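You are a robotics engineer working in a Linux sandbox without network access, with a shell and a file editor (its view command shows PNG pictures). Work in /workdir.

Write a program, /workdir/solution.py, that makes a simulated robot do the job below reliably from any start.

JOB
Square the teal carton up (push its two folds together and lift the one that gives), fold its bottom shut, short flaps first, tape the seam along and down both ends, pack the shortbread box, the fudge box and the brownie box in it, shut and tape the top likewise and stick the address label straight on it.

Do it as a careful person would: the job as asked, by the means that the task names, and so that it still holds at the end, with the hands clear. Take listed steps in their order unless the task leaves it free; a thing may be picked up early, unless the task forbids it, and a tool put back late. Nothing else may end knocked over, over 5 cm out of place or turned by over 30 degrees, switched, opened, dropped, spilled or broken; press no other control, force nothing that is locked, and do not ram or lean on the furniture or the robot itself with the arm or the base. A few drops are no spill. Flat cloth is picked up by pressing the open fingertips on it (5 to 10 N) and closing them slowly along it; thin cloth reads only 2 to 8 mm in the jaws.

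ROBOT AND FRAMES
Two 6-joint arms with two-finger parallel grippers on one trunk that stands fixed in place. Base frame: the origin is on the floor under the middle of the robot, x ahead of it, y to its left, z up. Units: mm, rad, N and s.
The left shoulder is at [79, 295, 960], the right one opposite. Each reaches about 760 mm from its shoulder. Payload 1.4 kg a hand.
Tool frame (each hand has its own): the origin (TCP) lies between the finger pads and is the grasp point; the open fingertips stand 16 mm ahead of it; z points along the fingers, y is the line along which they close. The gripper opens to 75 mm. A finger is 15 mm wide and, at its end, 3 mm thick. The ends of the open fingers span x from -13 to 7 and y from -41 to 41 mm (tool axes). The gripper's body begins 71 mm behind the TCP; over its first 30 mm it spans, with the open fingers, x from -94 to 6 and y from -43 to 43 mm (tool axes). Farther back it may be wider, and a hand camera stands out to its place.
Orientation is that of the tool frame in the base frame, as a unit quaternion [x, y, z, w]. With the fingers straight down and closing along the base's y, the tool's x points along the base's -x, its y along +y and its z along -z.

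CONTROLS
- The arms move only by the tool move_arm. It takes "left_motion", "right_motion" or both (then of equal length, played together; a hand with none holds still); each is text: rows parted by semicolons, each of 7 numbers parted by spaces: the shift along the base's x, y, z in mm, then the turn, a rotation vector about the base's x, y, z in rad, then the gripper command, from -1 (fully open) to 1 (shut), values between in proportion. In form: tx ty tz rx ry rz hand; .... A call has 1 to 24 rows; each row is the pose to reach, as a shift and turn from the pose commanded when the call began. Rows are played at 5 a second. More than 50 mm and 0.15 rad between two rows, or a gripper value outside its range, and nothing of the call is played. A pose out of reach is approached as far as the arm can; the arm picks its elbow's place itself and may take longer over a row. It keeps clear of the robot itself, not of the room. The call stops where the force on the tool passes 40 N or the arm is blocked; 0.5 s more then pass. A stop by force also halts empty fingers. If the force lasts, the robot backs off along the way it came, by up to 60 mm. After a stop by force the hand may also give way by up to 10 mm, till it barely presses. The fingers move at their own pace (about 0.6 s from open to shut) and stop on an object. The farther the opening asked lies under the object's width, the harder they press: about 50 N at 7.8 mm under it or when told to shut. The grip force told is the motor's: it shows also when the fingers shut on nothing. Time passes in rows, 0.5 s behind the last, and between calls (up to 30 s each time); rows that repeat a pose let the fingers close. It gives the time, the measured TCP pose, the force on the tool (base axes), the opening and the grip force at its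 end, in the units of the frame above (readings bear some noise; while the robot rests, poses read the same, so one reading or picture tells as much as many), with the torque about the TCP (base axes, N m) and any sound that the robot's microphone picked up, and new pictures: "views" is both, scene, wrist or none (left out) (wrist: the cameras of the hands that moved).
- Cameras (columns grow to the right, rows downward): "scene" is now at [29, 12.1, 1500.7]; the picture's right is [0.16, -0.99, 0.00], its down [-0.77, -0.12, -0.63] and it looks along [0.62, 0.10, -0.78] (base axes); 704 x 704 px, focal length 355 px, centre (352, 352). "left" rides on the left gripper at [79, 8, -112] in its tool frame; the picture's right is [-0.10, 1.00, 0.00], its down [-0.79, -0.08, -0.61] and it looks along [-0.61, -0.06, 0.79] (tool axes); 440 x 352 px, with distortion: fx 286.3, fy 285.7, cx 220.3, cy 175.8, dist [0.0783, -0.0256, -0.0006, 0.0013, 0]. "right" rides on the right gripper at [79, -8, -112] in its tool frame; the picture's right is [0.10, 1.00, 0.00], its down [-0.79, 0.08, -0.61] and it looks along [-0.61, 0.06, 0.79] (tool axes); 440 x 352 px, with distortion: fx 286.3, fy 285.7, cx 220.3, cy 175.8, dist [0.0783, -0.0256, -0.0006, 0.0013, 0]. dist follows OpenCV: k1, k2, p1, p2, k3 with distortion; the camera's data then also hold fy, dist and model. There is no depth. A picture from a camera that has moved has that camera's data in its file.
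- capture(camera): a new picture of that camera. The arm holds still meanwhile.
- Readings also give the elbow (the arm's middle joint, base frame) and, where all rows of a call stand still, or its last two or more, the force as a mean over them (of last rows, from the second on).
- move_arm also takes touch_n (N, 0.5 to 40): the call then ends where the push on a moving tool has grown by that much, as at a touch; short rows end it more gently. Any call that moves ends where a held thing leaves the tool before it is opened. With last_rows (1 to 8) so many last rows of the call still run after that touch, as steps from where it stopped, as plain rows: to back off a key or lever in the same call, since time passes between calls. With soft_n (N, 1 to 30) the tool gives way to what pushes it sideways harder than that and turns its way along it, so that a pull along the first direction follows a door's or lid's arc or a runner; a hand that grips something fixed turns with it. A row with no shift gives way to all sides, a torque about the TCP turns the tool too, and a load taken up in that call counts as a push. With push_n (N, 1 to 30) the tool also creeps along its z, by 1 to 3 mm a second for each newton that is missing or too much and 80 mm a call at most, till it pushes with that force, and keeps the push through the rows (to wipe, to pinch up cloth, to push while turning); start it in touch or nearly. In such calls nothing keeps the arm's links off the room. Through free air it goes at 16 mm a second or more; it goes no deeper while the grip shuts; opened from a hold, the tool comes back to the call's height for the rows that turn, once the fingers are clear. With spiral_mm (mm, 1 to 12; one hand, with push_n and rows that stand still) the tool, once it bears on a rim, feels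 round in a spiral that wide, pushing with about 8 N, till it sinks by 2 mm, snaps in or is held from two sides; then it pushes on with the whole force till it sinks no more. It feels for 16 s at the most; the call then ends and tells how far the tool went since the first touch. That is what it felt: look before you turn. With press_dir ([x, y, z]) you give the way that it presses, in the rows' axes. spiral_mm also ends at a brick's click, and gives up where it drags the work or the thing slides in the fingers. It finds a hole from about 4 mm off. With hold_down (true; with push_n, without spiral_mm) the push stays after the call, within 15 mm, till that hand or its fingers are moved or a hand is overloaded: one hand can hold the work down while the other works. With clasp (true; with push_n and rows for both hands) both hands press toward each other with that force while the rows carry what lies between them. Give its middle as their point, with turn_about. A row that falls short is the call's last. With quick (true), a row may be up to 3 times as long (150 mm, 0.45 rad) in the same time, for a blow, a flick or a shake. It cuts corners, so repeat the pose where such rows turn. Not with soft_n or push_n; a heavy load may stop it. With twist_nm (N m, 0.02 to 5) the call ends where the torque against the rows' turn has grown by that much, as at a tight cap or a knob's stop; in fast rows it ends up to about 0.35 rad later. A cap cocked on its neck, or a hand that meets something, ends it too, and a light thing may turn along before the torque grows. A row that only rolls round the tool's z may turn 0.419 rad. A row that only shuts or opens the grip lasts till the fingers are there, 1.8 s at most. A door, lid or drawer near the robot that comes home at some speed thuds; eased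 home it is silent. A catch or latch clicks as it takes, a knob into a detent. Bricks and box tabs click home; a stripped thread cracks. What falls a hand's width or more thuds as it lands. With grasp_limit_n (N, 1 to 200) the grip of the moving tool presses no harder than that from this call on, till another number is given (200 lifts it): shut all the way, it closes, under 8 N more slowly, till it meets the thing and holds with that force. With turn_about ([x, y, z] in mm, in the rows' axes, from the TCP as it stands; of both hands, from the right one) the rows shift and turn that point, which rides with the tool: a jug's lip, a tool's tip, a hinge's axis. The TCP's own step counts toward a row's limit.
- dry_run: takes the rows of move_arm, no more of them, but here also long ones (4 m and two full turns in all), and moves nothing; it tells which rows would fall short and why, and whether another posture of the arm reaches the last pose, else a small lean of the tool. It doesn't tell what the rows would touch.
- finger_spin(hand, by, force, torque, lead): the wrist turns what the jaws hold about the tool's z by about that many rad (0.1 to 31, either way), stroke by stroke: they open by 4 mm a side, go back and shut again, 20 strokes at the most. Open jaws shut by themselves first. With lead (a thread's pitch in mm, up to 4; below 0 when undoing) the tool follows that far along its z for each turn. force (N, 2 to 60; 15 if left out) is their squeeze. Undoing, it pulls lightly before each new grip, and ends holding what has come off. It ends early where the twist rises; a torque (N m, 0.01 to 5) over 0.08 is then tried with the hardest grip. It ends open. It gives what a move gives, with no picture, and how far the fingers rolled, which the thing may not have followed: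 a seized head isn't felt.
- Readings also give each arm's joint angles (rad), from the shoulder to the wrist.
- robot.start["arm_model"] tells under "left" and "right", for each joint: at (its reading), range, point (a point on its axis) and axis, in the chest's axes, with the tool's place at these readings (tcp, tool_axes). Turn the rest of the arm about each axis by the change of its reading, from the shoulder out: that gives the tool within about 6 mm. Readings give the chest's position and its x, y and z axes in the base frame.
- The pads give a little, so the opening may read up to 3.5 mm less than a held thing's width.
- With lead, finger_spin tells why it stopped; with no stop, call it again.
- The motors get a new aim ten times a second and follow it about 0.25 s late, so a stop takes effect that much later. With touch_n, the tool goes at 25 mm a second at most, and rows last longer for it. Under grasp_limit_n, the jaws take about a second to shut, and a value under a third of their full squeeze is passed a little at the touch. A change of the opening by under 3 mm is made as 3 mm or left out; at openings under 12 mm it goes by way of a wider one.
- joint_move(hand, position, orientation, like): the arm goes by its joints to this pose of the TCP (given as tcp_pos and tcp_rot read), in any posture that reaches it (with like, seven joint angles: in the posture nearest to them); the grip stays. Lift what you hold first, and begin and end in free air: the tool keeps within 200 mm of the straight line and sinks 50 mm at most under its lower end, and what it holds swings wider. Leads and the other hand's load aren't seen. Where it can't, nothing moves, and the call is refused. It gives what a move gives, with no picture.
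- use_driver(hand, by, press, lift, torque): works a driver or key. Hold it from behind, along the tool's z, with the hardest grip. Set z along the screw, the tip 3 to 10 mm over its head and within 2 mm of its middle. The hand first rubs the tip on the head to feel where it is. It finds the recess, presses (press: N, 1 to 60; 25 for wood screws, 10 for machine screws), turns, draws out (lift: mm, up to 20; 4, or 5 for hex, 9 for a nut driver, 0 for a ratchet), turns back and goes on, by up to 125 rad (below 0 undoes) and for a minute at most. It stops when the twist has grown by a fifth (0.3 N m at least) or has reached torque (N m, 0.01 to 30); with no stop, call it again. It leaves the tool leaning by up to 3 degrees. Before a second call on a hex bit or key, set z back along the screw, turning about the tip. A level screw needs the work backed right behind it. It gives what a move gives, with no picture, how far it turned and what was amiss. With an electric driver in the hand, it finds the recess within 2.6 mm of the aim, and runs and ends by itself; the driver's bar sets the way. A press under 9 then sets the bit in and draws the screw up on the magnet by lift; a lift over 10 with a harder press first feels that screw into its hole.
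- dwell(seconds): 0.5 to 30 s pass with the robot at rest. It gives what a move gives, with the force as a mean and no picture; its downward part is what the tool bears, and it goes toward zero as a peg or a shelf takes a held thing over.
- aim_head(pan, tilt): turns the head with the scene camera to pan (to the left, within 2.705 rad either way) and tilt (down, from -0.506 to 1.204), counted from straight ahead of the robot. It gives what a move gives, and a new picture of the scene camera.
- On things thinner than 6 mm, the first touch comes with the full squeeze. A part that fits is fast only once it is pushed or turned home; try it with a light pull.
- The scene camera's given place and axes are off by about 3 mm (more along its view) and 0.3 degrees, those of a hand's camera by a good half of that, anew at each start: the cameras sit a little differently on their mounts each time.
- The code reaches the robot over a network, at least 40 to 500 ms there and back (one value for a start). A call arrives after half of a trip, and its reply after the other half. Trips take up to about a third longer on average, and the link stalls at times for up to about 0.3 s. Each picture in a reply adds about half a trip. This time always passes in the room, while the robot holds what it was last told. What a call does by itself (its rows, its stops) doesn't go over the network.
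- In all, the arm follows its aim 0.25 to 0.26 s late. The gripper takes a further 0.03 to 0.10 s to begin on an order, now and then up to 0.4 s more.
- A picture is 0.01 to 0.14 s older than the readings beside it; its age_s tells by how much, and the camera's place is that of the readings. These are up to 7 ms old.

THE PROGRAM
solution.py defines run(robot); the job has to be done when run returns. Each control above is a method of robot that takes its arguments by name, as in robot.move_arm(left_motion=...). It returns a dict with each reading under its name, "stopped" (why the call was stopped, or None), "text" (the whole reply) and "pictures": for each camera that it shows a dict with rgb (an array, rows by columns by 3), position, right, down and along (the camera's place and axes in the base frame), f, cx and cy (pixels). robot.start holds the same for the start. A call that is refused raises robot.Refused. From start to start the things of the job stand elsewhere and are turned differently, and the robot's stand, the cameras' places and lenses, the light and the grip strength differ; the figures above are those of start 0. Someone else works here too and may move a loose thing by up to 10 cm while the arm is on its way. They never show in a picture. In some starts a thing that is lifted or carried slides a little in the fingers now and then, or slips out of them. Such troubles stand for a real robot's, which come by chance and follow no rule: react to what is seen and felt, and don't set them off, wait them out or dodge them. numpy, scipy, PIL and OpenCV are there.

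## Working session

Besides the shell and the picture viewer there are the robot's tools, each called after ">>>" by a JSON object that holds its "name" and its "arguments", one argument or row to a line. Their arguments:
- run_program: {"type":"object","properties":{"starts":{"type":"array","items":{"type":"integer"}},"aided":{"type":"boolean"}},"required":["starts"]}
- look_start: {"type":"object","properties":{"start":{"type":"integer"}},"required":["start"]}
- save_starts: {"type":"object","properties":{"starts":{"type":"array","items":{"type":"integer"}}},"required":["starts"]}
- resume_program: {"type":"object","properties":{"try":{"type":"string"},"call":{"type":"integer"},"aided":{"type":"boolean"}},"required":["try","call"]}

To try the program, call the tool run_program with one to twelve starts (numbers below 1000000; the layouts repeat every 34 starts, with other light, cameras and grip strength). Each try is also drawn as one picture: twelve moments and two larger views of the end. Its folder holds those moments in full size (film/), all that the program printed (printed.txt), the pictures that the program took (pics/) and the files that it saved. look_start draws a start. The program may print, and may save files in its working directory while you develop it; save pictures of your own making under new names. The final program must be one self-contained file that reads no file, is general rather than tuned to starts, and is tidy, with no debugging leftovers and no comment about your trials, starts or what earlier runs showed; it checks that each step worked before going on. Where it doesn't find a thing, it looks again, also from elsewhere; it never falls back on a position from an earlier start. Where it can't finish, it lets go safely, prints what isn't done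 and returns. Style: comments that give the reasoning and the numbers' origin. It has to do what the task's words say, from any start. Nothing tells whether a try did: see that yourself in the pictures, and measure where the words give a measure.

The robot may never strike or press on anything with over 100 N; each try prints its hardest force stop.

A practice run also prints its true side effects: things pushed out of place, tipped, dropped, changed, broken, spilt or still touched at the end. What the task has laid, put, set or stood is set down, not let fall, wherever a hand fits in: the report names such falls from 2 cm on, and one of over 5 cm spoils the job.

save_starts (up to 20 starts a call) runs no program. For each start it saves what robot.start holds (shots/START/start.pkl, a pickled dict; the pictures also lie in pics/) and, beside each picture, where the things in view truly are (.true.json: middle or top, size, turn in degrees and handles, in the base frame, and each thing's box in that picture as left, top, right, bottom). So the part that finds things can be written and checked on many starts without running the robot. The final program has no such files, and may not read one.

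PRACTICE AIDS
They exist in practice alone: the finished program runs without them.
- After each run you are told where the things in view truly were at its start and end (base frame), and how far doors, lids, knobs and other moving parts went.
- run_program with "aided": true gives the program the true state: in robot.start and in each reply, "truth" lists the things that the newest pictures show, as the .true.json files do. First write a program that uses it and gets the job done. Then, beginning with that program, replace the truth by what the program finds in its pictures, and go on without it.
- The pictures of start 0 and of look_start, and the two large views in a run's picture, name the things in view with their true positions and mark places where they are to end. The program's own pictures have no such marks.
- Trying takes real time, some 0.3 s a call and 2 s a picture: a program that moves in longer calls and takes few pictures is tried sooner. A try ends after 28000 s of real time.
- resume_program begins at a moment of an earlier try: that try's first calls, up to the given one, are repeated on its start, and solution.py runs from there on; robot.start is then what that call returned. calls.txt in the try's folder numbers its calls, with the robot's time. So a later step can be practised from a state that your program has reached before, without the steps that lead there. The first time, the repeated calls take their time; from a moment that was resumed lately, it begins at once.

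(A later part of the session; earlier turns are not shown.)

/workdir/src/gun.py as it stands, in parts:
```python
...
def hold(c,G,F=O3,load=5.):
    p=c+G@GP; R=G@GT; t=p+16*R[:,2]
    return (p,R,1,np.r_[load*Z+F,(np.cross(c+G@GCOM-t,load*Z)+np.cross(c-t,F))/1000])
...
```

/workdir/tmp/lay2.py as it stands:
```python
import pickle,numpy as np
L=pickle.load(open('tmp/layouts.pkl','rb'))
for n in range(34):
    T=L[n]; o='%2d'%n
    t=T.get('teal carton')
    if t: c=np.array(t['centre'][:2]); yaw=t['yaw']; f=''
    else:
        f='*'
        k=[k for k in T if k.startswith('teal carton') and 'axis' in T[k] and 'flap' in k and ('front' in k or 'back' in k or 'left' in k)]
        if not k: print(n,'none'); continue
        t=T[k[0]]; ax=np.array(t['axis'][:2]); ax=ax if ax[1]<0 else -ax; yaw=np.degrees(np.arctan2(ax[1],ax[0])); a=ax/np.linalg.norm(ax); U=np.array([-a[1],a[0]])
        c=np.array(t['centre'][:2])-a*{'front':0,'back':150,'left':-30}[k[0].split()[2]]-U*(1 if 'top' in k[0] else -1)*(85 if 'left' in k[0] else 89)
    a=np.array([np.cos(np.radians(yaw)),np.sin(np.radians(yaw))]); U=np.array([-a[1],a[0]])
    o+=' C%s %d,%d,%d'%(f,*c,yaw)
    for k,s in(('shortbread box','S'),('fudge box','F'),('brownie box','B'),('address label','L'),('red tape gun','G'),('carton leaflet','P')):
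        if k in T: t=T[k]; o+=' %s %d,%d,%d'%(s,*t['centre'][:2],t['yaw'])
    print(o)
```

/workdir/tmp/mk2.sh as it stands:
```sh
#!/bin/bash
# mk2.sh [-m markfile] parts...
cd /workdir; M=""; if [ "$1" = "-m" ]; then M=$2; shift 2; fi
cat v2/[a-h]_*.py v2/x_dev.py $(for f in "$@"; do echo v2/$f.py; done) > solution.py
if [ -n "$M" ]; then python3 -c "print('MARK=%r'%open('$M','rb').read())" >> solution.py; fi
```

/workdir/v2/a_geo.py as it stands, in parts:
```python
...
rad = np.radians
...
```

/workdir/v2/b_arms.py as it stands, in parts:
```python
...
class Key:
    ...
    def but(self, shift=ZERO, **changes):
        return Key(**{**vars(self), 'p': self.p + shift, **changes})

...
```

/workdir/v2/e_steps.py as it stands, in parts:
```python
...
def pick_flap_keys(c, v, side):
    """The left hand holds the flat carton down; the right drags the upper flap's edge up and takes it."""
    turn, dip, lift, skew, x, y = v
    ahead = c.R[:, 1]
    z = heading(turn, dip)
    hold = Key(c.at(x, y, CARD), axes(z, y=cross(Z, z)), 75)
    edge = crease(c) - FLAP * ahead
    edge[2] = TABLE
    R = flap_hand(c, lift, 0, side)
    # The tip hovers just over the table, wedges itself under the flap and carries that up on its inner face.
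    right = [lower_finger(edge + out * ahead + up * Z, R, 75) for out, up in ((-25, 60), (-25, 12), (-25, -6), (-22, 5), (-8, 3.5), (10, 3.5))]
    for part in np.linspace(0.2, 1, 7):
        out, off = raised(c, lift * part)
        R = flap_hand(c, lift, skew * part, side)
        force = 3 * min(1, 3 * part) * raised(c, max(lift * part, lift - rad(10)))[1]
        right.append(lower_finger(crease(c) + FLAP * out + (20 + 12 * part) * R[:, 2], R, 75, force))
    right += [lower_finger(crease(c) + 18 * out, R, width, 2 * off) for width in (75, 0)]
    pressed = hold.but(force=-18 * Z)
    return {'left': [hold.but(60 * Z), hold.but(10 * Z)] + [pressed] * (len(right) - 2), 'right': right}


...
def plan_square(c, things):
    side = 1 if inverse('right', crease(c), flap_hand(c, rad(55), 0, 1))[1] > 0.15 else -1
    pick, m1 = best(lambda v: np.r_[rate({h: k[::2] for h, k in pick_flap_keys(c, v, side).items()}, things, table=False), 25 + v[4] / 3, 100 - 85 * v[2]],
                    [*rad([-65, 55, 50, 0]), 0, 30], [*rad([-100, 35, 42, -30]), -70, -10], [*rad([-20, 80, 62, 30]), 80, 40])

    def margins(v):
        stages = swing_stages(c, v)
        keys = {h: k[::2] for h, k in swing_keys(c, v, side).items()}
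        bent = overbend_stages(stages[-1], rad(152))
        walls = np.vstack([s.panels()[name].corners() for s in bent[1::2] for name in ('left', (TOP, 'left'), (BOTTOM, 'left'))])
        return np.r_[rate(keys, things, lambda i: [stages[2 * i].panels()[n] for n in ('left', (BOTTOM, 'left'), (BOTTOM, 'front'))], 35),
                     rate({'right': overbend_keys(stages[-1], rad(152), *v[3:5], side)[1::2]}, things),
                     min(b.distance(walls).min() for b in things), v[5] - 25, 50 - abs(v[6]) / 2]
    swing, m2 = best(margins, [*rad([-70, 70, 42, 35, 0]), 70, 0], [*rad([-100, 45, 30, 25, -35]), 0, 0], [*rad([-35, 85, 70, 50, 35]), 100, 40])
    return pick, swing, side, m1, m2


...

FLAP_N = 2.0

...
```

```bash
cd /workdir; cat src/gun.py; cat tmp/lib2.py tmp/fake2.py; ls runs | tail -5; ls runs/035*; cat shots/24/pics/000_scene.true.json | head -c 5000
```

```text
D=np.radians
O3=A(0,0,0)
def grip_of(lam,flip,u=52):
    z=A(np.sin(lam),0,-np.cos(lam)); R=frame(z,x=X*(1 if flip else -1))
    return A(u-235,29,-17)-16*z,R
GP,GT=grip_of(D(10),True)
GCOM=A(110-235,12+29,0)
def gunframe(s,psi):
    u=s*np.cos(psi)-Z*np.sin(psi); w=np.cross(Z,s)
    return np.column_stack([u,np.cross(w,u),w])
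def hold(c,G,F=O3,load=5.):
    p=c+G@GP; R=G@GT; t=p+16*R[:,2]
    return (p,R,1,np.r_[load*Z+F,(np.cross(c+G@GCOM-t,load*Z)+np.cross(c-t,F))/1000])
def roller(b):
    p,R=b.pose('right'); G=R@GT.T; return p-G@GP,G
def pick_gun(b):
    R0=Rz(D(5))@DOWN
    b.play({'right':b.arc('right',A(300,-480,960),R0,g=-0.3)})
    t=truth(b.r.capture(camera='scene'))['red tape gun']; G=Rz(D(t['yaw'])); c=A(t['handles'][0])+G@A(235,-29,0)
    P,T=grip_of(0,False,40); p,R=c+G@P+3*Z,G@T
    b.go('right',p+70*Z,R); b.go('right',p,R,step=15); b.jaw('right',1)
    m=c+G@GCOM
    b.play({'right':[(m+Rz(a)@(p-m),Rz(a)@R,1) for a in D(np.arange(4,61,4))]}); b.jaw('right',-0.3); b.by('right',[0,0,110])
    c=m+Rz(D(60))@(c-m); G=Rz(D(60))@G; t=truth(b.r.capture(camera='scene')).get('red tape gun'); print(t,c)
    if t and t['yaw']>40: G=Rz(D(t['yaw'])); c=A(t['handles'][0])+G@A(235,-29,0)
    p,R=hold(c,G)[:2]; print('q',ik('right',p,R))
    b.play({'right':b.arc("right",p+80*Z,R)}); b.go('right',p,R,step=15); b.jaw('right',1)
    b.play({'right':[hold(c+d*Z,G,O3,5*min(1,d/10+.5)) for d in (0,5,10,20,35,50,70,100)]})
    return c,G
def gun_to(b,c,G,F=O3,step=20,turn=0.09,**kw):
    p,R=b.goal['right']; G0=R@GT.T; c0=p-G0@GP; w=vr(G@G0.T)
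    n=int(max(1,np.ceil(np.linalg.norm(c-c0)/step),np.ceil(np.linalg.norm(w)/turn)))
    return b.play({'right':[hold(c0+(c-c0)*i/n,rv(w*i/n)@G0,F) for i in range(1,n+1)]},**kw)
def gun_arc(b,c,G):
    path=[(p-R@GT.T@GP,R@GT.T) for p,R,g in b.arc('right',*hold(c,G)[:2])]; print('lowest roller',min(a[0][2] for a in path))
    b.play({'right':[hold(*a) for a in path]})
def gshow(b,tag,look=True):
    c,G=roller(b); p,R=b.goal['right']; G0=R@GT.T
    o='%s roller %s err %s %s F %s w%.0f'%(tag,I(c),I(c-(p-G0@GP)),I(np.degrees(vr(G@G0.T))),I(b.last['right_force']),b.last['right_grip_width'])
    if look:
        r=b.note(b.r.capture(camera='scene')); T=truth(r); t=T.get('red tape gun')
        if t and 'handles' in t: o+=' | handle %s ctr %s'%(I(G.T@(A(t['handles'][0])-c)+A(235,-29,0)),I(G.T@(A(t['centre'])-c)+A(235,-29,0)))
        print(o); tapes(r)
    else: print(o)
def tapes(r):
    for t in r.get('truth',[]):
        if ('tape' in t['name'] or 'strip' in t['name']) and t['name']!='red tape gun': print('   ',{k:v for k,v in t.items() if k not in('box','foot_top_z')})
import pickle,numpy as np,glob,time
np.set_printoptions(precision=2,suppress=True,linewidth=170)
exec(''.join(open(f).read() for f in sorted(glob.glob('/workdir/v2/[a-h]_*.py'))))
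LAY=pickle.load(open('/workdir/tmp/layouts.pkl','rb'))
I=lambda v: ','.join('%d'%round(x) for x in np.ravel(v))
def layout(n):
    T=LAY[n]; t=T.get('teal carton')
    if t: c=np.array(t['centre'][:2]); yaw=t['yaw']
    else:
        k=[k for k in T if k.startswith('teal carton') and 'axis' in T[k] and 'flap' in k and ('front' in k or 'back' in k or 'left' in k)]
        t=T[k[0]]; ax=np.array(t['axis'][:2]); ax=ax if ax[1]<0 else -ax; yaw=np.degrees(np.arctan2(ax[1],ax[0])); a=ax/np.linalg.norm(ax); U=np.array([-a[1],a[0]])
        c=np.array(t['centre'][:2])-a*{'front':0,'back':150,'left':-30}[k[0].split()[2]]-U*(1 if 'top' in k[0] else -1)*(85 if 'left' in k[0] else 89)
    C=Carton(*c,rad(yaw)); B={}
    for k in('shortbread box','fudge box','brownie box'): t=T[k]; B[k]=Block(t['centre'],spin(2,rad(t['yaw'])),t['size'])
    t=T['address label']; R=spin(2,rad(t['yaw'])); B['feeder']=Block(vec(*t['centre'][:2],777)+R@vec(0,38,0),R,(120,118,75))
    g=T.get('red tape gun',{'centre':list(C.at(373,29,0)[:2])+[769],'yaw':yaw+95}); R=spin(2,rad(g['yaw'])); c=vec(g['centre'])
    B['roll']=Block(c+R@vec(28,12,0),R,(110,110,58)); B['handle']=Block(c+R@vec(-94,-17,0),R,(120,22,32)); B['nose']=Block(c+R@vec(110,-30,0),R,(90,60,58))
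    B['leaflet']=Block((max(C.x+314,B['brownie box'].middle[0]+110),C.y-25,873),np.eye(3),(60,400,266))
    return C,B
import sys,pickle,numpy as np,os
os.chdir('/workdir/tmp'); G={}; exec(compile(open('../solution.py').read(),'../solution.py','exec'),G); globals().update({k:G[k] for k in('vec','from_vector','inverse','SIDE','Rotation')})
class Fake:
    class Refused(Exception): pass
    def __init__(s,n):
        s.start=pickle.load(open(f'../shots/{n}/start.pkl','rb')); s.T=list(pickle.load(open('layouts.pkl','rb'))[n].values()); s.start['truth']=s.T; s.t=0
        s.P={h:(vec(s.start[h+'_tcp_pos']),Rotation.from_quat(s.start[h+'_tcp_rot']).as_matrix(),-1) for h in SIDE}
        s.T=[t for t in s.T if not t['name'].startswith('teal')]
        if not any('gun' in t['name'] for t in s.T): s.T.append({'name':'red tape gun','centre':[504,-428,769],'size':[307,125,58],'yaw':5,'tilt':0,'handles':[[412,-453,769]]})
    def rep(s):
        r={'stopped':None,'text':'','truth':s.T,'pictures':s.start['pictures']}
        for h,(p,R,g) in s.P.items():
            q,_=inverse(h,p+16*R[:,2],R); k=SIDE[h]
            r.update({h+'_tcp_pos':p,h+'_tcp_rot':Rotation.from_matrix(R).as_quat(),h+'_force':[0,0,0],h+'_ft_torque':[0,0,0],h+'_grip_width':37.5*(1-g),h+'_joint angles':[-k*q[0],q[1],0,q[2],q[3],k*q[4]+np.pi/2,-k*q[5]]})
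        return r
    def move_arm(s,**kw):
        for h in SIDE:
            if h+'_motion' in kw:
                rows=kw[h+'_motion'].split(';'); v=vec([float(x) for x in rows[-1].split()]); p,R,g=s.P[h]; s.P[h]=(p+v[:3],from_vector(v[3:6])@R,v[6])
        s.t+=0.8+len(rows)/5
        return s.rep()
    def __getattr__(s,k): return lambda **kw:s.rep()
G['show']=lambda *a,**k: None; G['report']=lambda b,tag='',*a,**k: (print('.',tag,end=' '),G['truth'](b.robot.capture()))[1]
f=Fake(int(sys.argv[1]) if len(sys.argv)>1 else 24)
if G['MARK']:
    st=G['unpack'](pickle.loads(G['MARK'])[1]); f.P={h:st['commanded'][h]+(1-st['goal'][h].width/37.5,) for h in SIDE}; f.start.update(f.rep())
import time; t=time.time(); G['run'](f); print('\nsim %.0f s, cpu %.0f s'%(f.t,time.time()-t))
031_start24
032_start24
033_start24
034_start24
035_start24
calls.txt
film
film.png
pics
printed.txt
solution.py
{"time_s": 0.0, "things": [{"name": "teal carton", "centre": [475.0, -55.0, 742.0], "size": [210.0, 101.0, 4.0], "yaw": -90.0, "tilt": 0, "foot_top_z": [740.0, 743.0]}, {"name": "shortbread box", "centre": [335.0, 226.0, 759.0], "size": [120.0, 50.0, 38.0], "yaw": 105.0, "tilt": 0, "foot_top_z": [740.0, 778.0], "box": [274, 381, 322, 406]}, {"name": "teal carton inside", "top": [430.0, -55.0, 818.0], "size": [198.0, 138.0], "yaw": -90.0}, {"name": "fudge box", "centre": [483.0, 241.0, 756.0], "size": [90.0, 48.0, 32.0], "yaw": 157.0, "tilt": 0, "foot_top_z": [740.0, 772.0], "box": [292, 333, 320, 365]}, {"name": "brownie box", "centre": [641.0, -105.0, 758.0], "size": [75.0, 52.0, 36.0], "yaw": -86.0, "tilt": 0, "foot_top_z": [740.0, 776.0], "box": [417, 313, 444, 335]}, {"name": "address label", "centre": [593.0, 195.0, 815.0], "size": [56.0, 90.0, 0.0], "yaw": -90.0, "tilt": 0, "foot_top_z":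 [814.0, 816.0], "box": [319, 297, 344, 322]}, {"name": "teal carton back bottom flap", "centre": [386.0, -205.0, 751.0], "handles": [[356.0, -239.0, 751.0]], "moves": "turns", "axis": [0.0, -1.0, 0.0], "pivot": [424.0, -205.0, 751.0], "now": 0.0, "shut_open": [90.0, 0.0], "box": [422, 387, 503, 427]}, {"name": "teal carton front bottom flap", "centre": [386.0, -55.0, 742.0], "handles": [[356.0, -21.0, 742.0]], "moves": "turns", "axis": [0.0, 1.0, 0.0], "pivot": [424.0, -55.0, 742.0], "now": 0.0, "shut_open": [90.0, 0.0], "box": [365, 388, 442, 418]}, {"name": "teal carton left bottom flap", "centre": [390.0, -25.0, 748.0], "handles": [[360.0, -49.0, 749.0]], "moves": "turns", "axis": [0.0, -1.0, 0.03], "pivot": [428.0, -25.0, 748.0], "now": 0.0, "shut_open": [90.0, 0.0], "box": [366, 377, 422, 411]}, {"name": "teal carton back wall", "centre": [475.0, -205.0, 751.0], "moves": "turns", "axis": [-1.0, 0.0, 0.0], "pivot": [475.0, -310.0, 749.0], "now": 178.0, "shut_open": [90.0, 0.0], "box": [422, 355, 503, 401]}, {"name": "swirl lollipop", "centre": [448.0, 408.0, 779.0], "size": [28.0, 10.0, 66.0], "yaw": -90.0, "tilt": 0, "foot_top_z": [746.0, 812.0], "box": [242, 337, 252, 348]}, {"name": "peppermint stick", "centre": [401.0, 408.0, 772.0], "size": [12.0, 12.0, 110.0], "yaw": 0.0, "tilt": 90, "foot_top_z": [765.0, 779.0], "box": [224, 354, 262, 364]}, {"name": "teal carton left wall", "centre": [475.0, -25.0, 748.0], "moves": "turns", "axis": [-1.0, 0.0, 0.0], "pivot": [475.0, -100.0, 749.0], "now": 2.0, "shut_open": [90.0, 0.0], "box": [369, 349, 425, 386]}, {"name": "teal carton back top flap", "centre": [564.0, -205.0, 751.0], "handles": [[594.0, -205.0, 751.0]], "moves": "turns", "axis": [0.0, 1.0, 0.0], "pivot": [526.0, -205.0, 751.0], "now": 0.0, "shut_open": [90.0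, 0.0], "box": [426, 335, 451, 360]}, {"name": "green-dotted tree biscuit", "centre": [555.0, 386.0, 783.0], "size": [60.0, 6.0, 75.0], "yaw": 0.0, "tilt": 0, "foot_top_z": [746.0, 821.0], "box": [263, 306, 274, 327]}, {"name": "label feeder", "centre": [631.0, 195.0, 777.0], "size": [120.0, 118.0, 75.0], "yaw": -90.0, "tilt": 0, "foot_top_z": [740.0, 815.0], "box": [317, 284, 357, 330]}]}
```

View /workdir/shots/24/pics/000_scene.png

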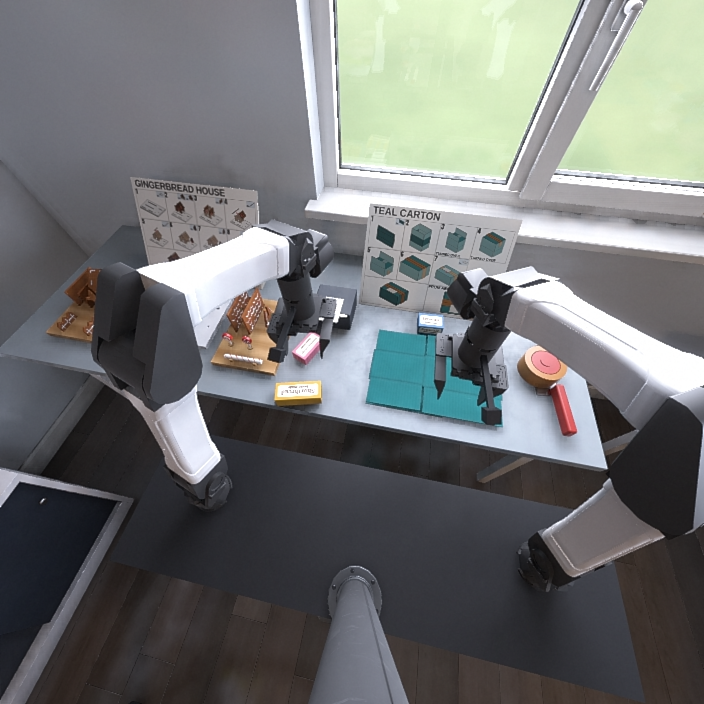

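```bash
cd /workdir; cat runs/035_start24/printed.txt; cat runs/034_start24/printed.txt; cat src/sq.py; python3 tmp/lay2.py
```

```text
 L e-1,-1,0 f-0.0,0.1,0.1 R e2,-2,1 f-0.0,0.2,-0.4 # | 475,-55,742 y-90 t0
square -90,35,45,21 48,30 77,53,30,109,49,41,34 54,51,41,29,54,98,60,56,65,99,74,110,27,28,50 -87,81,30,50,1 53,0
TROUBLE stopped in row 8 (left hand): the arm was blocked (hand on something outside); the commanded pose is now the measured one [876, 920, 887, 307, 335]
 L e-1,-1,0 R e2,-2,1 # | 475,-55,742 y-90 t0
square 14,33 56,52,51,135,38,30 54,51,41,29,54,98,60,56,65,99,74,110,27,28,50 -87,81,30,50,1 53,0
down L e-4,0,2 R e-2,-1,10 hover L e-4,0,2 R e-2,-1,-1 edge L e-4,0,2 R e-5,-2,-3 # lw=2 | 475,-55,742 y-90 t0
first L e-4,0,2 R e5,-7,2 # bbf=-14 lw=2 | 483,-58,742 y-86 t0
lifted L e-4,0,2 R e25,8,28 # lw=2 | 483,-58,742 y-86 t0
0.0 grip L e-4,-1,3 R e11,4,11 # lw=2 | 483,-58,742 y-86 t0
TROUBLE no flap [870, 914, 888]
D=np.radians
class Fr:
    def __init__(s,c,yaw): s.O=A(c[0],c[1],740); s.a=Rz(yaw)@X; s.U=np.cross(Z,s.a)
    def v(s,x,a,z): return x*s.U+a*s.a+z*Z
    def p(s,x,a,z): return s.O+s.v(x,a,z)
    def loc(s,p): d=p-s.O; return A(d@s.U,d@s.a,d[2])
    def hand(s,h,az,e,flat=True):
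        "fingers point to azimuth az (from the carton's up, to the left), e below level; flat: jaws part in the upright plane"
        d=Rz(D(az))@s.U; z=d*np.cos(D(e))-Z*np.sin(D(e)); l=np.cross(Z,d)
        return frame(z,x=l*(SIDE[h] if flat is True else flat)) if flat else frame(z,y=l)
def tipat(b,h): p,R=b.pose(h); return p+16*R[:,2]
def seg(p0,p1,R0,R1,g,F0,F1,n):
    w=vr(R1@R0.T); out=[]
    for i in range(1,n+1):
        k=i/n; R=rv(w*k)@R0; out.append((tip(p0+(p1-p0)*k,R),R,g,A(F0)+(A(F1)-A(F0))*k))
    return out
O3=A(0,0,0)
def square(b,K):
    Rl=K.hand('left',-70,55,0); pl=K.p(40,0,7)
    def R_(e): return K.hand('right',0,e)
    def low(p,e,w,F):
        R=R_(e); up=R[:,1]*np.sign(R[2,1]); return (tip(p,R)+up*w/2,R,1-w/37.5,F)
    a=135; p0=K.p(-145,a,3)
    b.play({'left':b.arc('left',tip(pl+80*Z,Rl),Rl,g=-1),'right':b.arc('right',*low(p0+80*Z,75,75,O3)[:2],g=-1)})
    b.play({'left':seg(pl+80*Z,pl,Rl,Rl,-1,O3,O3,5)+seg(pl,pl,Rl,Rl,-1,O3,-15*Z,4),'right':[low(p0+z*Z,75,75,O3) for z in (65,50,35,20,10,5,0)]}); b.show('down')
    b.play({'right':[low(K.p(x,a,3),75,75,O3) for x in (-140,-135,-130,-125)]+[low(K.p(-125,a,3),75,75,f*K.U) for f in(2,4,6)]}); b.show('edge')
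    H=K.p(-50.5,a,9)
    def flap(g): return K.v(np.cos(D(g)),0,-np.sin(D(g))),K.v(np.sin(D(g)),0,np.cos(D(g)))
    path=[]
    for g in np.arange(3,52,4):
        r,n=flap(g); e=75-g*0.45; path.append(low(H-75*r+6*R_(e)[:,2],e,75,(6-g/12)*K.U+3*n))
    b.play({'right':path}); b.show('lifted'); report(b); b.note(b.r.capture(camera='right'))
    r,n=flap(50)
    b.play({'right':[low(H-d*r,50,75,2*n) for d in (62,54,46,38,30,22,18)]+[low(H-18*r,50,w,2*n) for w in (65,55,45,35,25,15,5,0,0,0)]},grasp_limit_n=45); b.show('grip'); print(b.last['right_grip_width']); report(b); b.note(b.r.capture(camera='right'))
    R1=K.hand('left',-70,70,-1); R2=K.hand('left',-70,42,-1); p1=K.p(-20,-78,7)
    path=[low(H-18*flap(g)[0],g,0,O3) for g in (46,42,38,35)]
    b.play({'left':seg(pl,pl,Rl,Rl,-1,-15*Z,O3,3)+seg(pl,pl+40*Z,Rl,Rl,-1,O3,O3,2)+seg(pl+40*Z,p1+40*Z,Rl,R1,1,O3,O3,12)+seg(p1+40*Z,p1,R1,R1,1,O3,O3,4)+seg(p1,p1,R1,R1,1,O3,-4*Z,2),'right':path}); b.show('set'); report(b)
    for f0,f1 in ((4,30),(34,60),(64,90),(93,102)):
        L=[];Rr=[]
        for f in np.arange(f0,f1+1,3.5):
            r=K.v(0,np.cos(D(f)),np.sin(D(f))); n=K.v(0,-np.sin(D(f)),np.cos(D(f))); R=rv(vr(R2@R1.T)*min(1,f/80))@R1
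            L.append((tip(K.p(-20,-105,3.5)+28*r+5*n,R),R,1,-4.7*n))
            p=K.p(-50.5,a-150,3.5)+150*r-18*flap(35)[0]
            Rr.append(low(p,35,0,np.r_[4.7*n,np.cross((p-L[-1][0]-16*R[:,2])/1000,-4.7*n)]))
        b.play({'left':L,'right':Rr}); b.show(f); report(b)
    mark(b,'swung',K=K.__dict__,p=p)
    b.r.dwell(seconds=25); report(b,'dwelt')
    b.play({'left':b.line('left',b.goal['left'][0]+K.v(0,-40,40),step=8),'right':[low(p,35,0,O3)]}); report(b)
    b.play({'right':[low(p-4*Z,35,0,O3)[:2]+(g,) for g in(0.8,0.5,0,-0.5,-1,-1,-1)]}); report(b,'open'); b.by('right',-100*flap(35)[0],step=10); report(b,'away')
    b.r.dwell(seconds=10); report(b,'later')
    b.by('left',K.v(-50,-60,100)); b.by('right',K.v(0,150,0))
    T=report(b); t=T['teal carton']; K=Fr(t['centre'],D(t['yaw'])); return K
 0 C 486,-29,-80 S 407,251,3 F 555,188,-115 B 649,81,11 L 687,233,-115
 1 C 386,-149,-85 S 458,19,18 F 426,113,-13 B 663,-52,94 L 589,118,-94
 2 C 438,-74,-92 S 376,121,-147 F 376,223,2 B 611,-57,-75 L 516,233,-89
 3 C* 375,-205,-90 S 281,-4,100 F 406,-51,-8 B 560,-170,-90 L 493,45,-90
 4 C 371,-35,-87 S 317,213,-123 F 477,236,49 B 599,20,-90 L 566,211,-89
 5 C 470,-224,-59 S 450,98,26 F 550,-24,-90 B 689,-85,-82 L 649,80,-110
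 6 C* 475,-155,-90 S 370,70,-90 F 468,151,145 B 660,-120,-90 L 593,95,-90
 7 C 475,-205,-90 S 359,-9,-54 F 494,42,144 B 660,-170,-90 L 593,45,-90
 8 C* 525,-155,-90 S 404,90,107 F 537,12,176 B 710,-120,-90 L 643,95,-90
 9 C 375,-105,-90 S 317,45,176 F 397,161,-13 B 560,-70,-90 L 493,145,-90
10 C* 508,-171,-103 S 348,77,86 F 449,125,-93 B 470,0,3 L 556,82,-87
11 C 329,-72,-82 S 334,248,162 F 319,116,-28 B 558,38,-93 L 509,215,-81
12 C* 493,-223,-86 S 413,-24,-91 F 439,113,-4 B 703,-229,-94 L 539,20,-102
13 C 375,-205,-90 S 329,86,-27 F 404,-41,-17 B 560,-170,-90 L 493,45,-90
14 C 425,-155,-90 S 320,70,-90 F 416,29,28 B 610,-120,-90 L 543,95,-90
15 C 463,-170,-79 S 422,90,128 F 561,21,-10 B 705,-151,-94 L 660,118,-104
16 C* 437,-159,-90 S 311,18,13 F 439,23,52 B 595,-134,-91 L 528,56,-87
17 C 376,-120,-58 S 300,181,-85 F 431,108,-120 B 596,-51,-93 L 530,109,-99
18 C* 425,-143,-100 S 299,112,-127 F 456,143,155 B 604,-12,-90 L 557,159,-80
19 C* 475,-55,-90 S 363,206,59 F 488,117,-115 B 660,-20,-90 L 593,195,-90 G 504,-428,5
20 C 350,-118,-96 S 348,76,-161 F 281,189,-161 B 550,-100,-84 L 505,171,-94
21 C 368,-125,-70 S 260,80,-46 F 449,171,82 B 555,-104,-97 L 530,170,-91
22 C 370,-179,-54 S 319,118,136 F 460,30,75 B 599,-75,-97 L 541,118,-81
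23 C 522,-224,-97 S 411,-19,-103 F 563,2,142 B 699,-109,-78 L 661,76,-83
24 C 475,-55,-90 S 335,226,105 F 483,241,157 B 641,-105,-86 L 593,195,-90
25 C 425,-155,-90 S 320,70,-90 F 420,112,123 B 610,-120,-90 L 543,95,-90
26 C 401,-10,-103 S 308,197,95 F 407,189,-73 B 602,-61,-80 L 560,266,-89
27 C* 475,-155,-90 S 363,25,12 F 488,35,-55 B 660,-120,-90 L 593,95,-90
28 C 345,-118,-88 S 317,170,78 F 417,128,70 B 604,-102,-88 L 517,82,-84
29 C 346,-96,-104 S 260,183,149 F 408,109,-113 B 555,-64,-84 L 496,172,-98
30 C 482,-13,-62 S 411,218,-173 F 574,225,-106 B 702,16,-84 L 670,211,-84
31 C* 426,-240,-88 S 373,58,49 F 514,53,-96 B 650,-241,85 L 614,56,-70
32 C 494,-131,-85 S 371,93,-93 F 468,123,121 B 645,-66,-83 L 587,122,-86
33 C 398,-3,-84 S 249,246,-123 F 397,188,-162 B 557,11,-85 L 488,247,-89 G 417,-335,2
```

```bash
cd /workdir; python3 - <<'E'
import re
s=open('v2/e_steps.py').read()
s=s.replace("pressed = hold.but(force=-18 * Z)","pressed = hold.but(force=-14 * Z)")
s=s.replace("[*rad([-65, 55, 50, 0]), 0, 30], [*rad([-100, 35, 42, -30]), -70, -10]","[*rad([-65, 60, 50, 0]), 0, 30], [*rad([-100, 55, 42, -30]), -70, -10]")
s=s.replace("FLAP_N = 2.0","FLAP_N = 3.0")
open('v2/e_steps.py','w').write(s)
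E
tmp/mk2.sh y1 r1; python3 tmp/fake2.py 24
```

```text
.  square -43,55,44,17 25,40 75,63,30,109,40,33,34 66,42,41,27,55,97,60,56,64,98,74,110,27,27,50 -77,82,30,50,0 52,0
. edge . first . lifted 0.0 . grip . set . half . up . alone . bent . station . free MARK sq 35
roll 21,29,50,37,22,26,45,40,164 10,34,45,23,36,37 -6,15
. clasp . mid . down . stood MARK stood 47

sim 87 s, cpu 9 s
```

>>> {"name": "run_program", "arguments": {
  "starts": [24],
  "aided": true
}}

```text
start 24: the program ran to its end; ended at 113 s after 49 calls; force stops 0; side effects: none; picture: runs/036_start24/film.png
truly, at the start (base frame, mm): teal carton middle [475.0, -55.0, 742.0], turned -90.0 degrees; shortbread box middle [335.0, 226.0, 759.0], turned 105.0 degrees; teal carton inside top [430.0, -55.0, 818.0], turned -90.0 degrees; fudge box middle [483.0, 241.0, 756.0], turned 157.0 degrees; brownie box middle [641.0, -105.0, 758.0], turned -86.0 degrees; address label middle [593.0, 195.0, 815.0], turned -90.0 degrees; teal carton back bottom flap middle [386.0, -205.0, 751.0], turned to 0.0 degrees (shut 90.0, open 0.0); teal carton front bottom flap middle [386.0, -55.0, 742.0], turned to 0.0 degrees (shut 90.0, open 0.0); teal carton left bottom flap middle [390.0, -25.0, 748.0], turned to 0.0 degrees (shut 90.0, open 0.0); teal carton back wall middle [475.0, -205.0, 751.0], turned to 178.0 degrees (shut 90.0, open 0.0); swirl lollipop middle [448.0, 408.0, 779.0], turned -90.0 degrees; peppermint stick middle [401.0, 408.0, 772.0], turned 0.0 degrees; teal carton left wall middle [475.0, -25.0, 748.0], turned to 2.0 degrees (shut 90.0, open 0.0); teal carton back top flap middle [564.0, -205.0, 751.0], turned to 0.0 degrees (shut 90.0, open 0.0); green-dotted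 tree biscuit middle [555.0, 386.0, 783.0], turned 0.0 degrees; label feeder middle [631.0, 195.0, 777.0], turned -90.0 degrees
truly, at the end (base frame, mm): teal carton middle [481.0, -198.0, 866.0], turned -65.0 degrees; shortbread box middle [335.0, 226.0, 759.0], turned 105.0 degrees; fudge box middle [483.0, 241.0, 756.0], turned 157.0 degrees; brownie box middle [699.0, -106.0, 758.0], turned -88.0 degrees; address label middle [593.0, 195.0, 815.0], turned -90.0 degrees; swirl lollipop middle [448.0, 408.0, 779.0], turned -90.0 degrees; peppermint stick middle [401.0, 408.0, 772.0], turned 0.0 degrees; teal carton front bottom flap middle [481.0, -198.0, 955.0], turned to 0.0 degrees (shut 90.0, open 0.0); teal carton right bottom flap middle [601.0, -291.0, 951.0], turned to -0.1 degrees (shut 90.0, open 0.0); red tape gun middle [504.0, -428.0, 769.0], turned 5.0 degrees; biscuit holder middle [510.0, 408.0, 755.0], turned -90.0 degrees; gingerbread roof middle [555.0, 430.0, 792.0], turned 0.0 degrees; teal carton right wall middle [602.0, -291.0, 866.0], turned to 67.1 degrees (shut 90.0, open 0.0); gingerbread roof middle [555.0, 474.0, 792.0], turned 0.0 degrees; green-dotted tree biscuit middle [555.0, 386.0, 783.0], turned 0.0 degrees; teal carton front top flap middle [480.0, -198.0, 778.0], turned to -0.7 degrees (shut 90.0, open 0.0)
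truly, parts that move: teal carton back bottom flap turns from 90 (shut) to 0 (open) degrees: 0 at the start, -47 to 0 on the way, -21.9 at the end; teal carton front bottom flap turns from 90 (shut) to 0 (open) degrees: 0 at the start, -0.5 to 0 on the way, 0 at the end; teal carton left bottom flap turns from 90 (shut) to 0 (open) degrees: 0 at the start, 0 to 4.5 on the way, 1.3 at the end; teal carton back wall turns from 90 (shut) to 0 (open) degrees: 178 at the start, 45 to 178 on the way, 112.9 at the end; teal carton left wall turns from 90 (shut) to 0 (open) degrees: 2 at the start, 2 to 135 on the way, 67.1 at the end; teal carton back top flap turns from 90 (shut) to 0 (open) degrees: 0 at the start, -0.4 to 1.2 on the way, 1.2 at the end; teal carton front top flap turns from 90 (shut) to 0 (open) degrees: 0 at the start, -0.8 to 1.3 on the way, -0.7 at the end; teal carton left top flap turns from 90 (shut) to 0 (open) degrees: 0 at the start, -0.7 to 0.4 on the way, -0.7 at the end
 L e-1,-1,0 f-0.0,0.1,0.1 R e2,-2,1 f-0.0,0.2,-0.4 # | 475,-55,742 y-90 t0
square -43,55,44,17 25,40 75,63,30,109,40,33,34 54,51,41,29,54,98,60,56,65,99,74,110,27,28,50 -87,81,30,50,1 53,0
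down L e-6,-1,2 f1.1,0.1,-14.9 R e-2,-1,11 f13.4,-1.8,-13.8 hover L e-7,-1,2 f1.3,0.0,-15.0 R e1,2,1 f1.1,-0.6,-1.7 edge L e-7,-1,1 f1.1,0.2,-14.7 R e-7,0,-2 f7.1,-1.7,-6.4 # lw=2 | 475,-55,742 y-90 t0
first L e-4,-1,1 f0.4,0.5,-14.2 R e-10,-6,-9 f3.7,0.2,2.0 # lw=2 | 477,-56,742 y-89 t0
lifted L e-2,-1,1 f-0.4,1.0,-13.3 R e-24,-15,-25 f5.8,1.8,2.4 # bbf=-10 lw=2 | 480,-56,742 y-87 t0
11.6 grip L e14,4,3 f-3.6,1.3,-11.4 R e-9,-13,0 f15.3,3.9,-13.6 # bbf=-10 lw=2 | 492,-52,743 y-80 t1
set L e0,0,-2 f-0.0,0.2,-3.3 R e-1,-6,5 f4.9,0.2,-7.2 # bbf=-19 lw=2 | 513,-48,744 y-84 t1
half L e2,11,-4 f-0.1,-6.6,-3.4 R e6,-2,8 f1.6,6.3,-1.7 # bbf=-47 lbf=2 lw=33 | 515,-46,743 y-90 t1
up L e0,-3,2 f-0.4,-2.4,1.3 R e15,12,31 f3.5,4.7,-13.1 # bbf=-39 lbf=3 lw=110 | 535,-110,743 y-89 t1
alone L e-1,1,-1 f0.3,-0.7,-0.3 R e14,13,28 f2.4,0.4,-12.6 # bbf=-39 lw=111 | 534,-111,742 y-89 t0
bent L e-1,-2,1 f0.1,0.3,-0.4 R e18,13,48 f4.4,0.5,-17.9 # bbf=-20 lw=135 | 540,-125,742 y-94 t0
station L e-2,-1,0 f0.1,0.1,0.1 R e2,4,7 f0.4,-0.6,-1.8 # bbf=-22 lw=117 | 498,-182,742 y-104 t0
free L e-2,-1,0 f0.1,0.1,0.1 R e1,-1,-3 f-1.5,-0.4,0.1 # bbf=-21 lw=92 | 497,-181,742 y-104 t0
MARK sq 35
roll 20,19,37,39,16,14,62,37,157 -16,25,36,14,43,41 6,25
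clasp L e0,0,2 f-1.4,-5.8,-0.2 R e-2,1,-1 f1.7,6.2,-0.8 # bbf=-21 lw=88 | 500,-175,742 y-104 t0
mid L e-21,-18,-2 f-0.2,-0.8,-0.1 R e-3,17,5 f0.6,0.4,0.6 # bbf=-21 lw=57 | 469,-189,866 y-62 t90
down L e-18,-20,6 f-0.7,-0.1,0.2 R e2,16,8 f0.3,0.5,-0.2 # bbf=-21 lw=53 | 474,-187,866 y-59 t90
stood L e-1,-1,2 f0.6,0.2,-1.3 R e0,-2,2 f0.6,0.1,-1.6 # | 481,-198,866 y-65 t90
MARK stood 48
```

```bash
cd /workdir; ls runs/036_start24/pics runs/036_start24/film; cat tmp/sheet.py tmp/vis.py; cat runs/036_start24/calls.txt | head -30 | cut -c1-200
```

```text
runs/036_start24/film:
00_0s.png
01_20s.png
02_22s.png
03_35s.png
04_41s.png
05_48s.png
06_67s.png
07_73s.png
08_91s.png
09_97s.png
10_110s.png
11_113s.png

runs/036_start24/pics:
000_left.json
000_left.png
000_right.json
000_right.png
000_scene.json
000_scene.png
002_scene.json
002_scene.png
010_scene.json
010_scene.png
012_scene.json
012_scene.png
014_scene.json
014_scene.png
017_scene.json
017_scene.png
022_scene.json
022_scene.png
025_scene.json
025_scene.png
027_scene.json
027_scene.png
030_scene.json
030_scene.png
034_scene.json
034_scene.png
040_scene.json
040_scene.png
042_scene.json
042_scene.png
048_scene.json
048_scene.png
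051_scene.json
051_scene.png
054_scene.json
054_scene.png
059_scene.json
059_scene.png
060_scene.json
060_scene.png
import sys,cv2,numpy as np
out=sys.argv[1]; cols=int(sys.argv[2]); sc=float(sys.argv[3]); ims=[]
for f in sys.argv[4:]:
    im=cv2.imread(f); im=cv2.resize(im,None,fx=sc,fy=sc,interpolation=cv2.INTER_CUBIC if sc>1 else cv2.INTER_AREA)
    cv2.putText(im,f.split('/')[-1][:-4],(4,16),0,0.55,(0,255,255),2); ims.append(im)
H=max(i.shape[0] for i in ims);W=max(i.shape[1] for i in ims)
ims=[cv2.copyMakeBorder(i,0,H-i.shape[0],0,W-i.shape[1],0) for i in ims]
while len(ims)%cols: ims.append(ims[0]*0)
cv2.imwrite(out,np.vstack([np.hstack(ims[i:i+cols]) for i in range(0,len(ims),cols)]))
import json,cv2,numpy as np
def load(f):
    c=json.load(open(f[:-4]+'.json')); c['rgb']=cv2.imread(f)[...,::-1]; return c
def proj(c,P):
    P=np.asarray(P,float); d=P-np.array(c['position']); z=d@np.array(c['along'])
    x=d@np.array(c['right'])/z; y=d@np.array(c['down'])/z
    if 'dist' in c:
        k1,k2,p1,p2,k3=c['dist']; r=x*x+y*y; s=1+k1*r+k2*r*r
        x,y=x*s+2*p1*x*y+p2*(r+2*x*x),y*s+p1*(r+2*y*y)+2*p2*x*y
    return np.stack([c['cx']+c['f']*x,c['cy']+c.get('fy',c['f'])*y],-1)
def rect(c,O,U,V,ur,vr_,s=3,grid=20,gamma=1.0):
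    u=np.arange(ur[0],ur[1],1/s); v=np.arange(vr_[0],vr_[1],1/s)
    P=np.array(O)+u[None,:,None]*np.array(U)+v[:,None,None]*np.array(V)
    q=proj(c,P).astype('float32')-0.5
    im=cv2.remap(np.ascontiguousarray(c['rgb'][...,::-1]),q[...,0],q[...,1],cv2.INTER_CUBIC)
    im=(255*(im/255.)**gamma).astype('uint8')
    if grid:
        o=im.copy()
        for a in range(int(np.ceil(ur[0]/grid))*grid,ur[1],grid):
            cv2.line(o,(int((a-ur[0])*s),0),(int((a-ur[0])*s),9999),(0,255,0),1); cv2.putText(im,str(a),(int((a-ur[0])*s)+2,12),0,0.4,(0,255,255),1)
        for a in range(int(np.ceil(vr_[0]/grid))*grid,vr_[1],grid):
            cv2.line(o,(0,int((a-vr_[0])*s)),(9999,int((a-vr_[0])*s)),(0,255,0),1); cv2.putText(im,str(a),(2,int((a-vr_[0])*s)-2),0,0.4,(0,255,255),1)
        im=cv2.addWeighted(im,0.75,o,0.25,0)
    return im
1 2.6 s move_arm
2 2.7 s capture
3 13.4 s move_arm
4 14.6 s move_arm
5 16.4 s move_arm
6 18.2 s move_arm
7 19.6 s move_arm
8 19.8 s capture
9 22.0 s move_arm
10 22.1 s capture
11 24.8 s move_arm
12 24.9 s capture
13 26.4 s move_arm
14 28.9 s move_arm
15 29.0 s capture
16 32.0 s move_arm
17 34.7 s move_arm
18 36.0 s move_arm
19 36.2 s capture
20 41.2 s move_arm
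21 41.3 s capture
22 45.0 s move_arm
23 45.1 s capture
24 46.2 s move_arm
25 48.0 s move_arm
26 48.4 s capture
27 50.8 s move_arm
28 54.0 s move_arm
29 54.1 s capture
30 66.8 s dwell
```

```bash
cd /workdir; python3 tmp/sheet.py tmp/s.png 3 0.6 runs/036_start24/film/{01_20s,02_22s,03_35s,07_73s,09_97s,11_113s}.png; python3 -c "
import cv2; print(cv2.imread('runs/036_start24/film/01_20s.png').shape)"
```

```text
(400, 640, 3)
```

View /workdir/tmp/s.png

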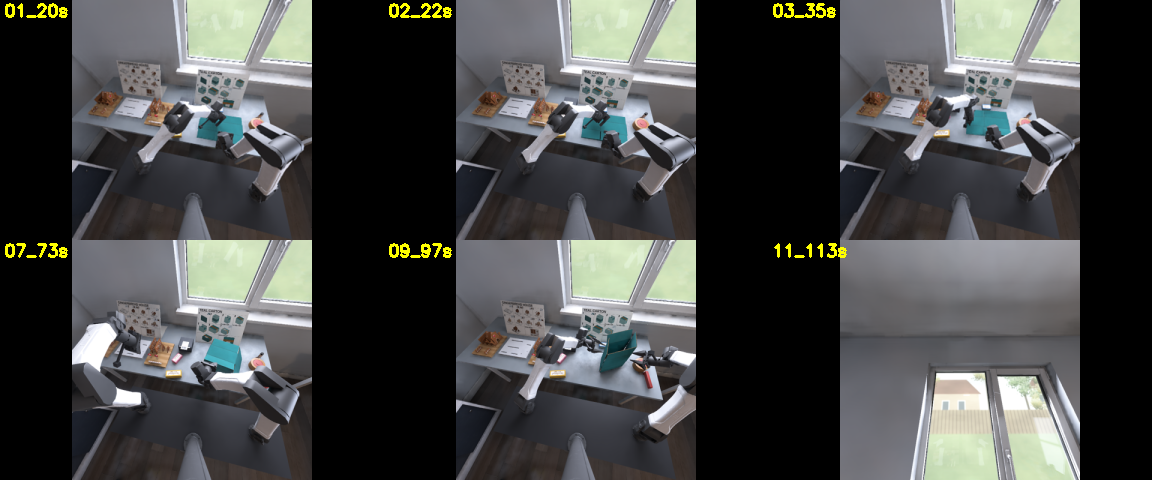

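```bash
cd /workdir; grep -l stood src/*; for f in $(grep -l stood src/*); do echo "## $f"; cat $f; done; grep -l stood runs/*/printed.txt
```

```text
runs/031_start24/printed.txt
runs/036_start24/printed.txt
```

```bash
cd /workdir; python3 - <<'E'
import cv2,numpy as np
ims=[]
for n,(x,y) in (('012',(300,270)),('014',(300,270)),('017',(300,270)),('048',(300,220)),('051',(300,220)),('054',(300,220))):
    im=cv2.imread(f'runs/036_start24/pics/{n}_scene.png')[y:y+220,x:x+280]; im=cv2.resize(im,None,fx=1.5,fy=1.5,interpolation=cv2.INTER_CUBIC); cv2.putText(im,n,(4,16),0,0.55,(0,255,255),2); ims.append(im)
cv2.imwrite('tmp/s.png',np.vstack([np.hstack(ims[:3]),np.hstack(ims[3:])]))
E
```

```text
(no output)
```

View /workdir/tmp/s.png

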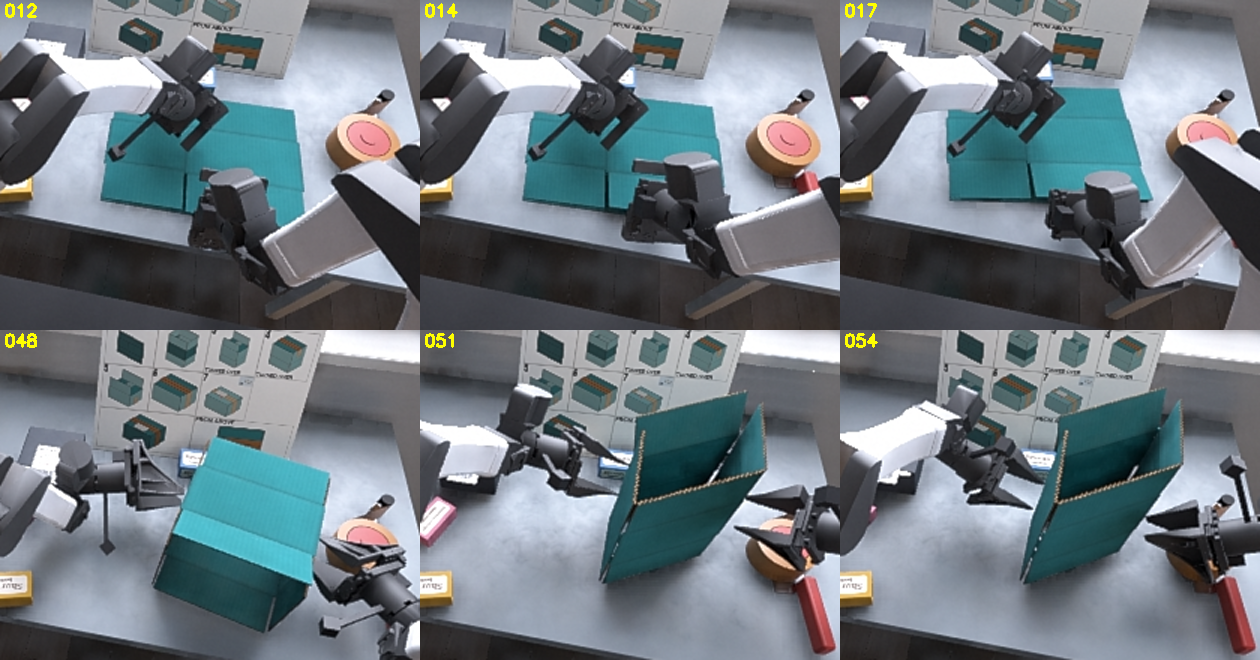

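```bash
cd /workdir; ls runs | tr '\n' ' '; for f in src/e{2,3,4,5,6,7}.py; do echo "## $f"; head -c 900 $f; done
```

```text
002_start1 004_start19 005_start19 006_start6 007_start6 008_start6 009_start14 009_start24 009_start9 010_start24 011_start24 012_start24 013_start24 014_start24 015_start24 016_start24 017_start24 018_start24 019_start24 020_start24 021_start24 022_start24 023_start24 024_start24 025_start24 026_start24 027_start24 028_start24 029_start24 030_start24 031_start24 032_start24 033_start24 034_start24 035_start24 036_start24 ## src/e2.py
def run(robot):
    b=Bot(robot)
    # left camera looks level along -y
    Rl=frame([0.35,-0.79,0.55],x=[0,-0.6,-0.8])
    m,p,Rl=cam_pose('left',A(470,-130,1010),[0.0,-1,0],290); print(m,p,Rl)
    b.play({'left':b.arc('left',p,Rl,g=-1),'right':b.arc('right',A(450,-130,930),DOWN)})
    r=b.note(robot.capture(camera='left'))
    b.play({'right':b.line('right',A(470,-110,930),Rz(-np.pi/2)@DOWN)})
    r=b.note(robot.capture(camera='left'))
    b.play({'right':b.line('right',A(470,-110,930),g=1)*4})
    r=b.note(robot.capture(camera='left'))
    b.play({'right':b.line('right',A(450,-130,930),DOWN)})
    r=b.note(robot.capture(camera='left'))
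    r=b.note(robot.capture(camera='right'))
    b.show()
## src/e3.py
def run(robot):
    b=Bot(robot,OFF24)
    C=A(475,-55,740)
    Rl=rv([-0.7,0,0])@DOWN; R0=rv([0,-0.3,0])@DOWN; Rr=rv([0.85,0,0])@DOWN
    b.play({'left':b.arc('left',tip(C+A(-35,120,120),Rl),Rl,g=1),'right':b.arc('right',tip(A(515,-330,840),R0),R0,g=1)})
    b.go('right',tip(A(515,-330,765),R0),step=15); b.go('right',tip(A(515,-440,765),R0),step=10); b.by('right',(0,20,0)); b.by('right',(0,0,90))
    T=report(b); C=A(T['teal carton']['centre'])*A(1,1,0)+A(0,0,740); a=Rz(np.radians(T['teal carton']['yaw']))@X
    Lf=C-105*a-30*X; Rf=C+255*a-30*X; B=boxes_of(T)
    warn('l',tip(Lf-10*a,Rl),Rl,0,B); warn('r',tip(Rf+12*a,Rr),Rr,0,B)
    b.play({'left':b.line('left',tip(Lf-10*a+15*Z,Rl),step=15),'right':b.line('right',tip(Rf+12*a+40*Z,Rr),Rr)})
    b.play({'left':[(tip(Lf-10*a+2*Z,Rl),Rl,1,A(0,0,-f)) for f in (0,0,2,4)],'right':b.line('right',tip(Rf+12*a+2*Z,Rr),step=10)+[(tip(Rf+12*a+2*Z,Rr## src/e4.py
def run(robot):
    b=Bot(robot); log=[]; rng=np.random.default_rng(1)
    park={'left':A(330,480,1000),'right':A(330,-520,1000)}
    b.play({h:b.arc(h,park[h],rv([0,-0.3,0])@DOWN,g=1) for h in SIDE})
    r=robot.capture(camera='scene'); T=truth(r); print(T['teal carton'])
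    C=A(T['teal carton']['centre'])+Rz(np.radians(T['teal carton']['yaw']))@A(75,0,0)
    for h in SIDE:
        n=0
        while n<14:
            al=unit(A(rng.uniform(-0.3,0.9),rng.uniform(-0.9,0.9),-1)); d=rng.uniform(300,400)
            Cm=rv(al*rng.uniform(0,6.28))@frame(al,[0.3,0.9,0.1]); R=Cm@CAMR[h].T; p=C-al*d-R@CAMP[h]+Cm[:,1]*60
            q,m=ik(h,p,R)
            if m<0.15 or p[2]<870 or p[0]>620 or p[0]<200: continue
            path=b.arc(h,p,R)
            if min(a[2] for a,_,_ in path)<850 or len(path)>23: continue
            n+=1
            r=b.play({h:path},views='wrist')
            log.append## src/e5.py
def run(robot):
    b=Bot(robot,OFF24); out=[]
    b.play({'right':b.arc('right',A(330,-400,950),DOWN,g=-1)})
    for tgt,al,d in (((610,-420,795),[0.0,0,-1],170),((530,-430,795),[0.0,0,-1],260),((610,-420,770),[0.2,-0.7,-0.7],200),((610,-420,770),[0.3,0.5,-0.8],200)):
        best=None
        for a in np.arange(0,2*np.pi,0.1):
            C=rv(unit(al)*a)@frame(al,[0.3,0.9,0.1]); R=C@rv([-0.3,0,0])@CAMR['right'].T; p=A(tgt)-unit(al)*d-R@CAMP['right']
            q,m=ik('right',p,R)
            if (p+hand_points(75)@R.T)[:,2].min()<810: continue
            if best is None or m>best[0]: best=(m,p,R)
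        if best is None or best[0]<0: print('no',tgt); continue
        m,p,R=best; print(m,p)
        b.play({'right':b.arc('right',p+A(0,0,30),R)}); b.go('right',p,R); r=b.note(robot.capture(camera='right'))
        out.append((r['pictures']['right'],b.pose('right'),b.readpose('right'))); ## src/e6.py
def run(robot):
    b=Bot(robot,OFF24)
    c,G=pick_gun(b)
    t=unit([-0.5,1,0]); c0=A(530,-240,764)
    m,p,R=cam_pose('left',c0+60*t,[0.0,-1,-0.6],260); print(m,p)
    G=gunframe(Z,t,-0.3)
    b.play({'right':[a+(A(0,0,5),) for a in b.arc('right',*hold(c0+A(0,0,80),G)[:2],g=1)],'left':b.arc('left',p,R)}); gshow(b,'over')
    def look(tag):
        gshow(b,tag); r=b.note(robot.capture(camera='left')); r=b.note(robot.capture(camera='scene')); tapes(r)
    look('over')
    gun_to(b,c0+5*Z,G,step=10); gun_to(b,c0,G,-6*Z); look('press')
    gun_to(b,c0+80*t,G,-6*Z,step=8); look('pulled')
    gun_to(b,c0+100*t+30*Z,G,step=8); look('lifted')
    for be in (0.3,0.7,1.1):
        gun_to(b,c0+100*t+30*Z,gunframe(Z,t,be)); look(be)
    gun_to(b,c0+110*t+80*Z,gunframe(Z,t,be)); look(be)
## src/e7.py
def run(robot):
    b,_=begin(robot,OFF24)
    t=truth(robot.start)['teal carton']; K=Fr(t['centre'],D(t['yaw']))
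    K=square(b,K)
    mark(b,'sq',K=K.__dict__)
```

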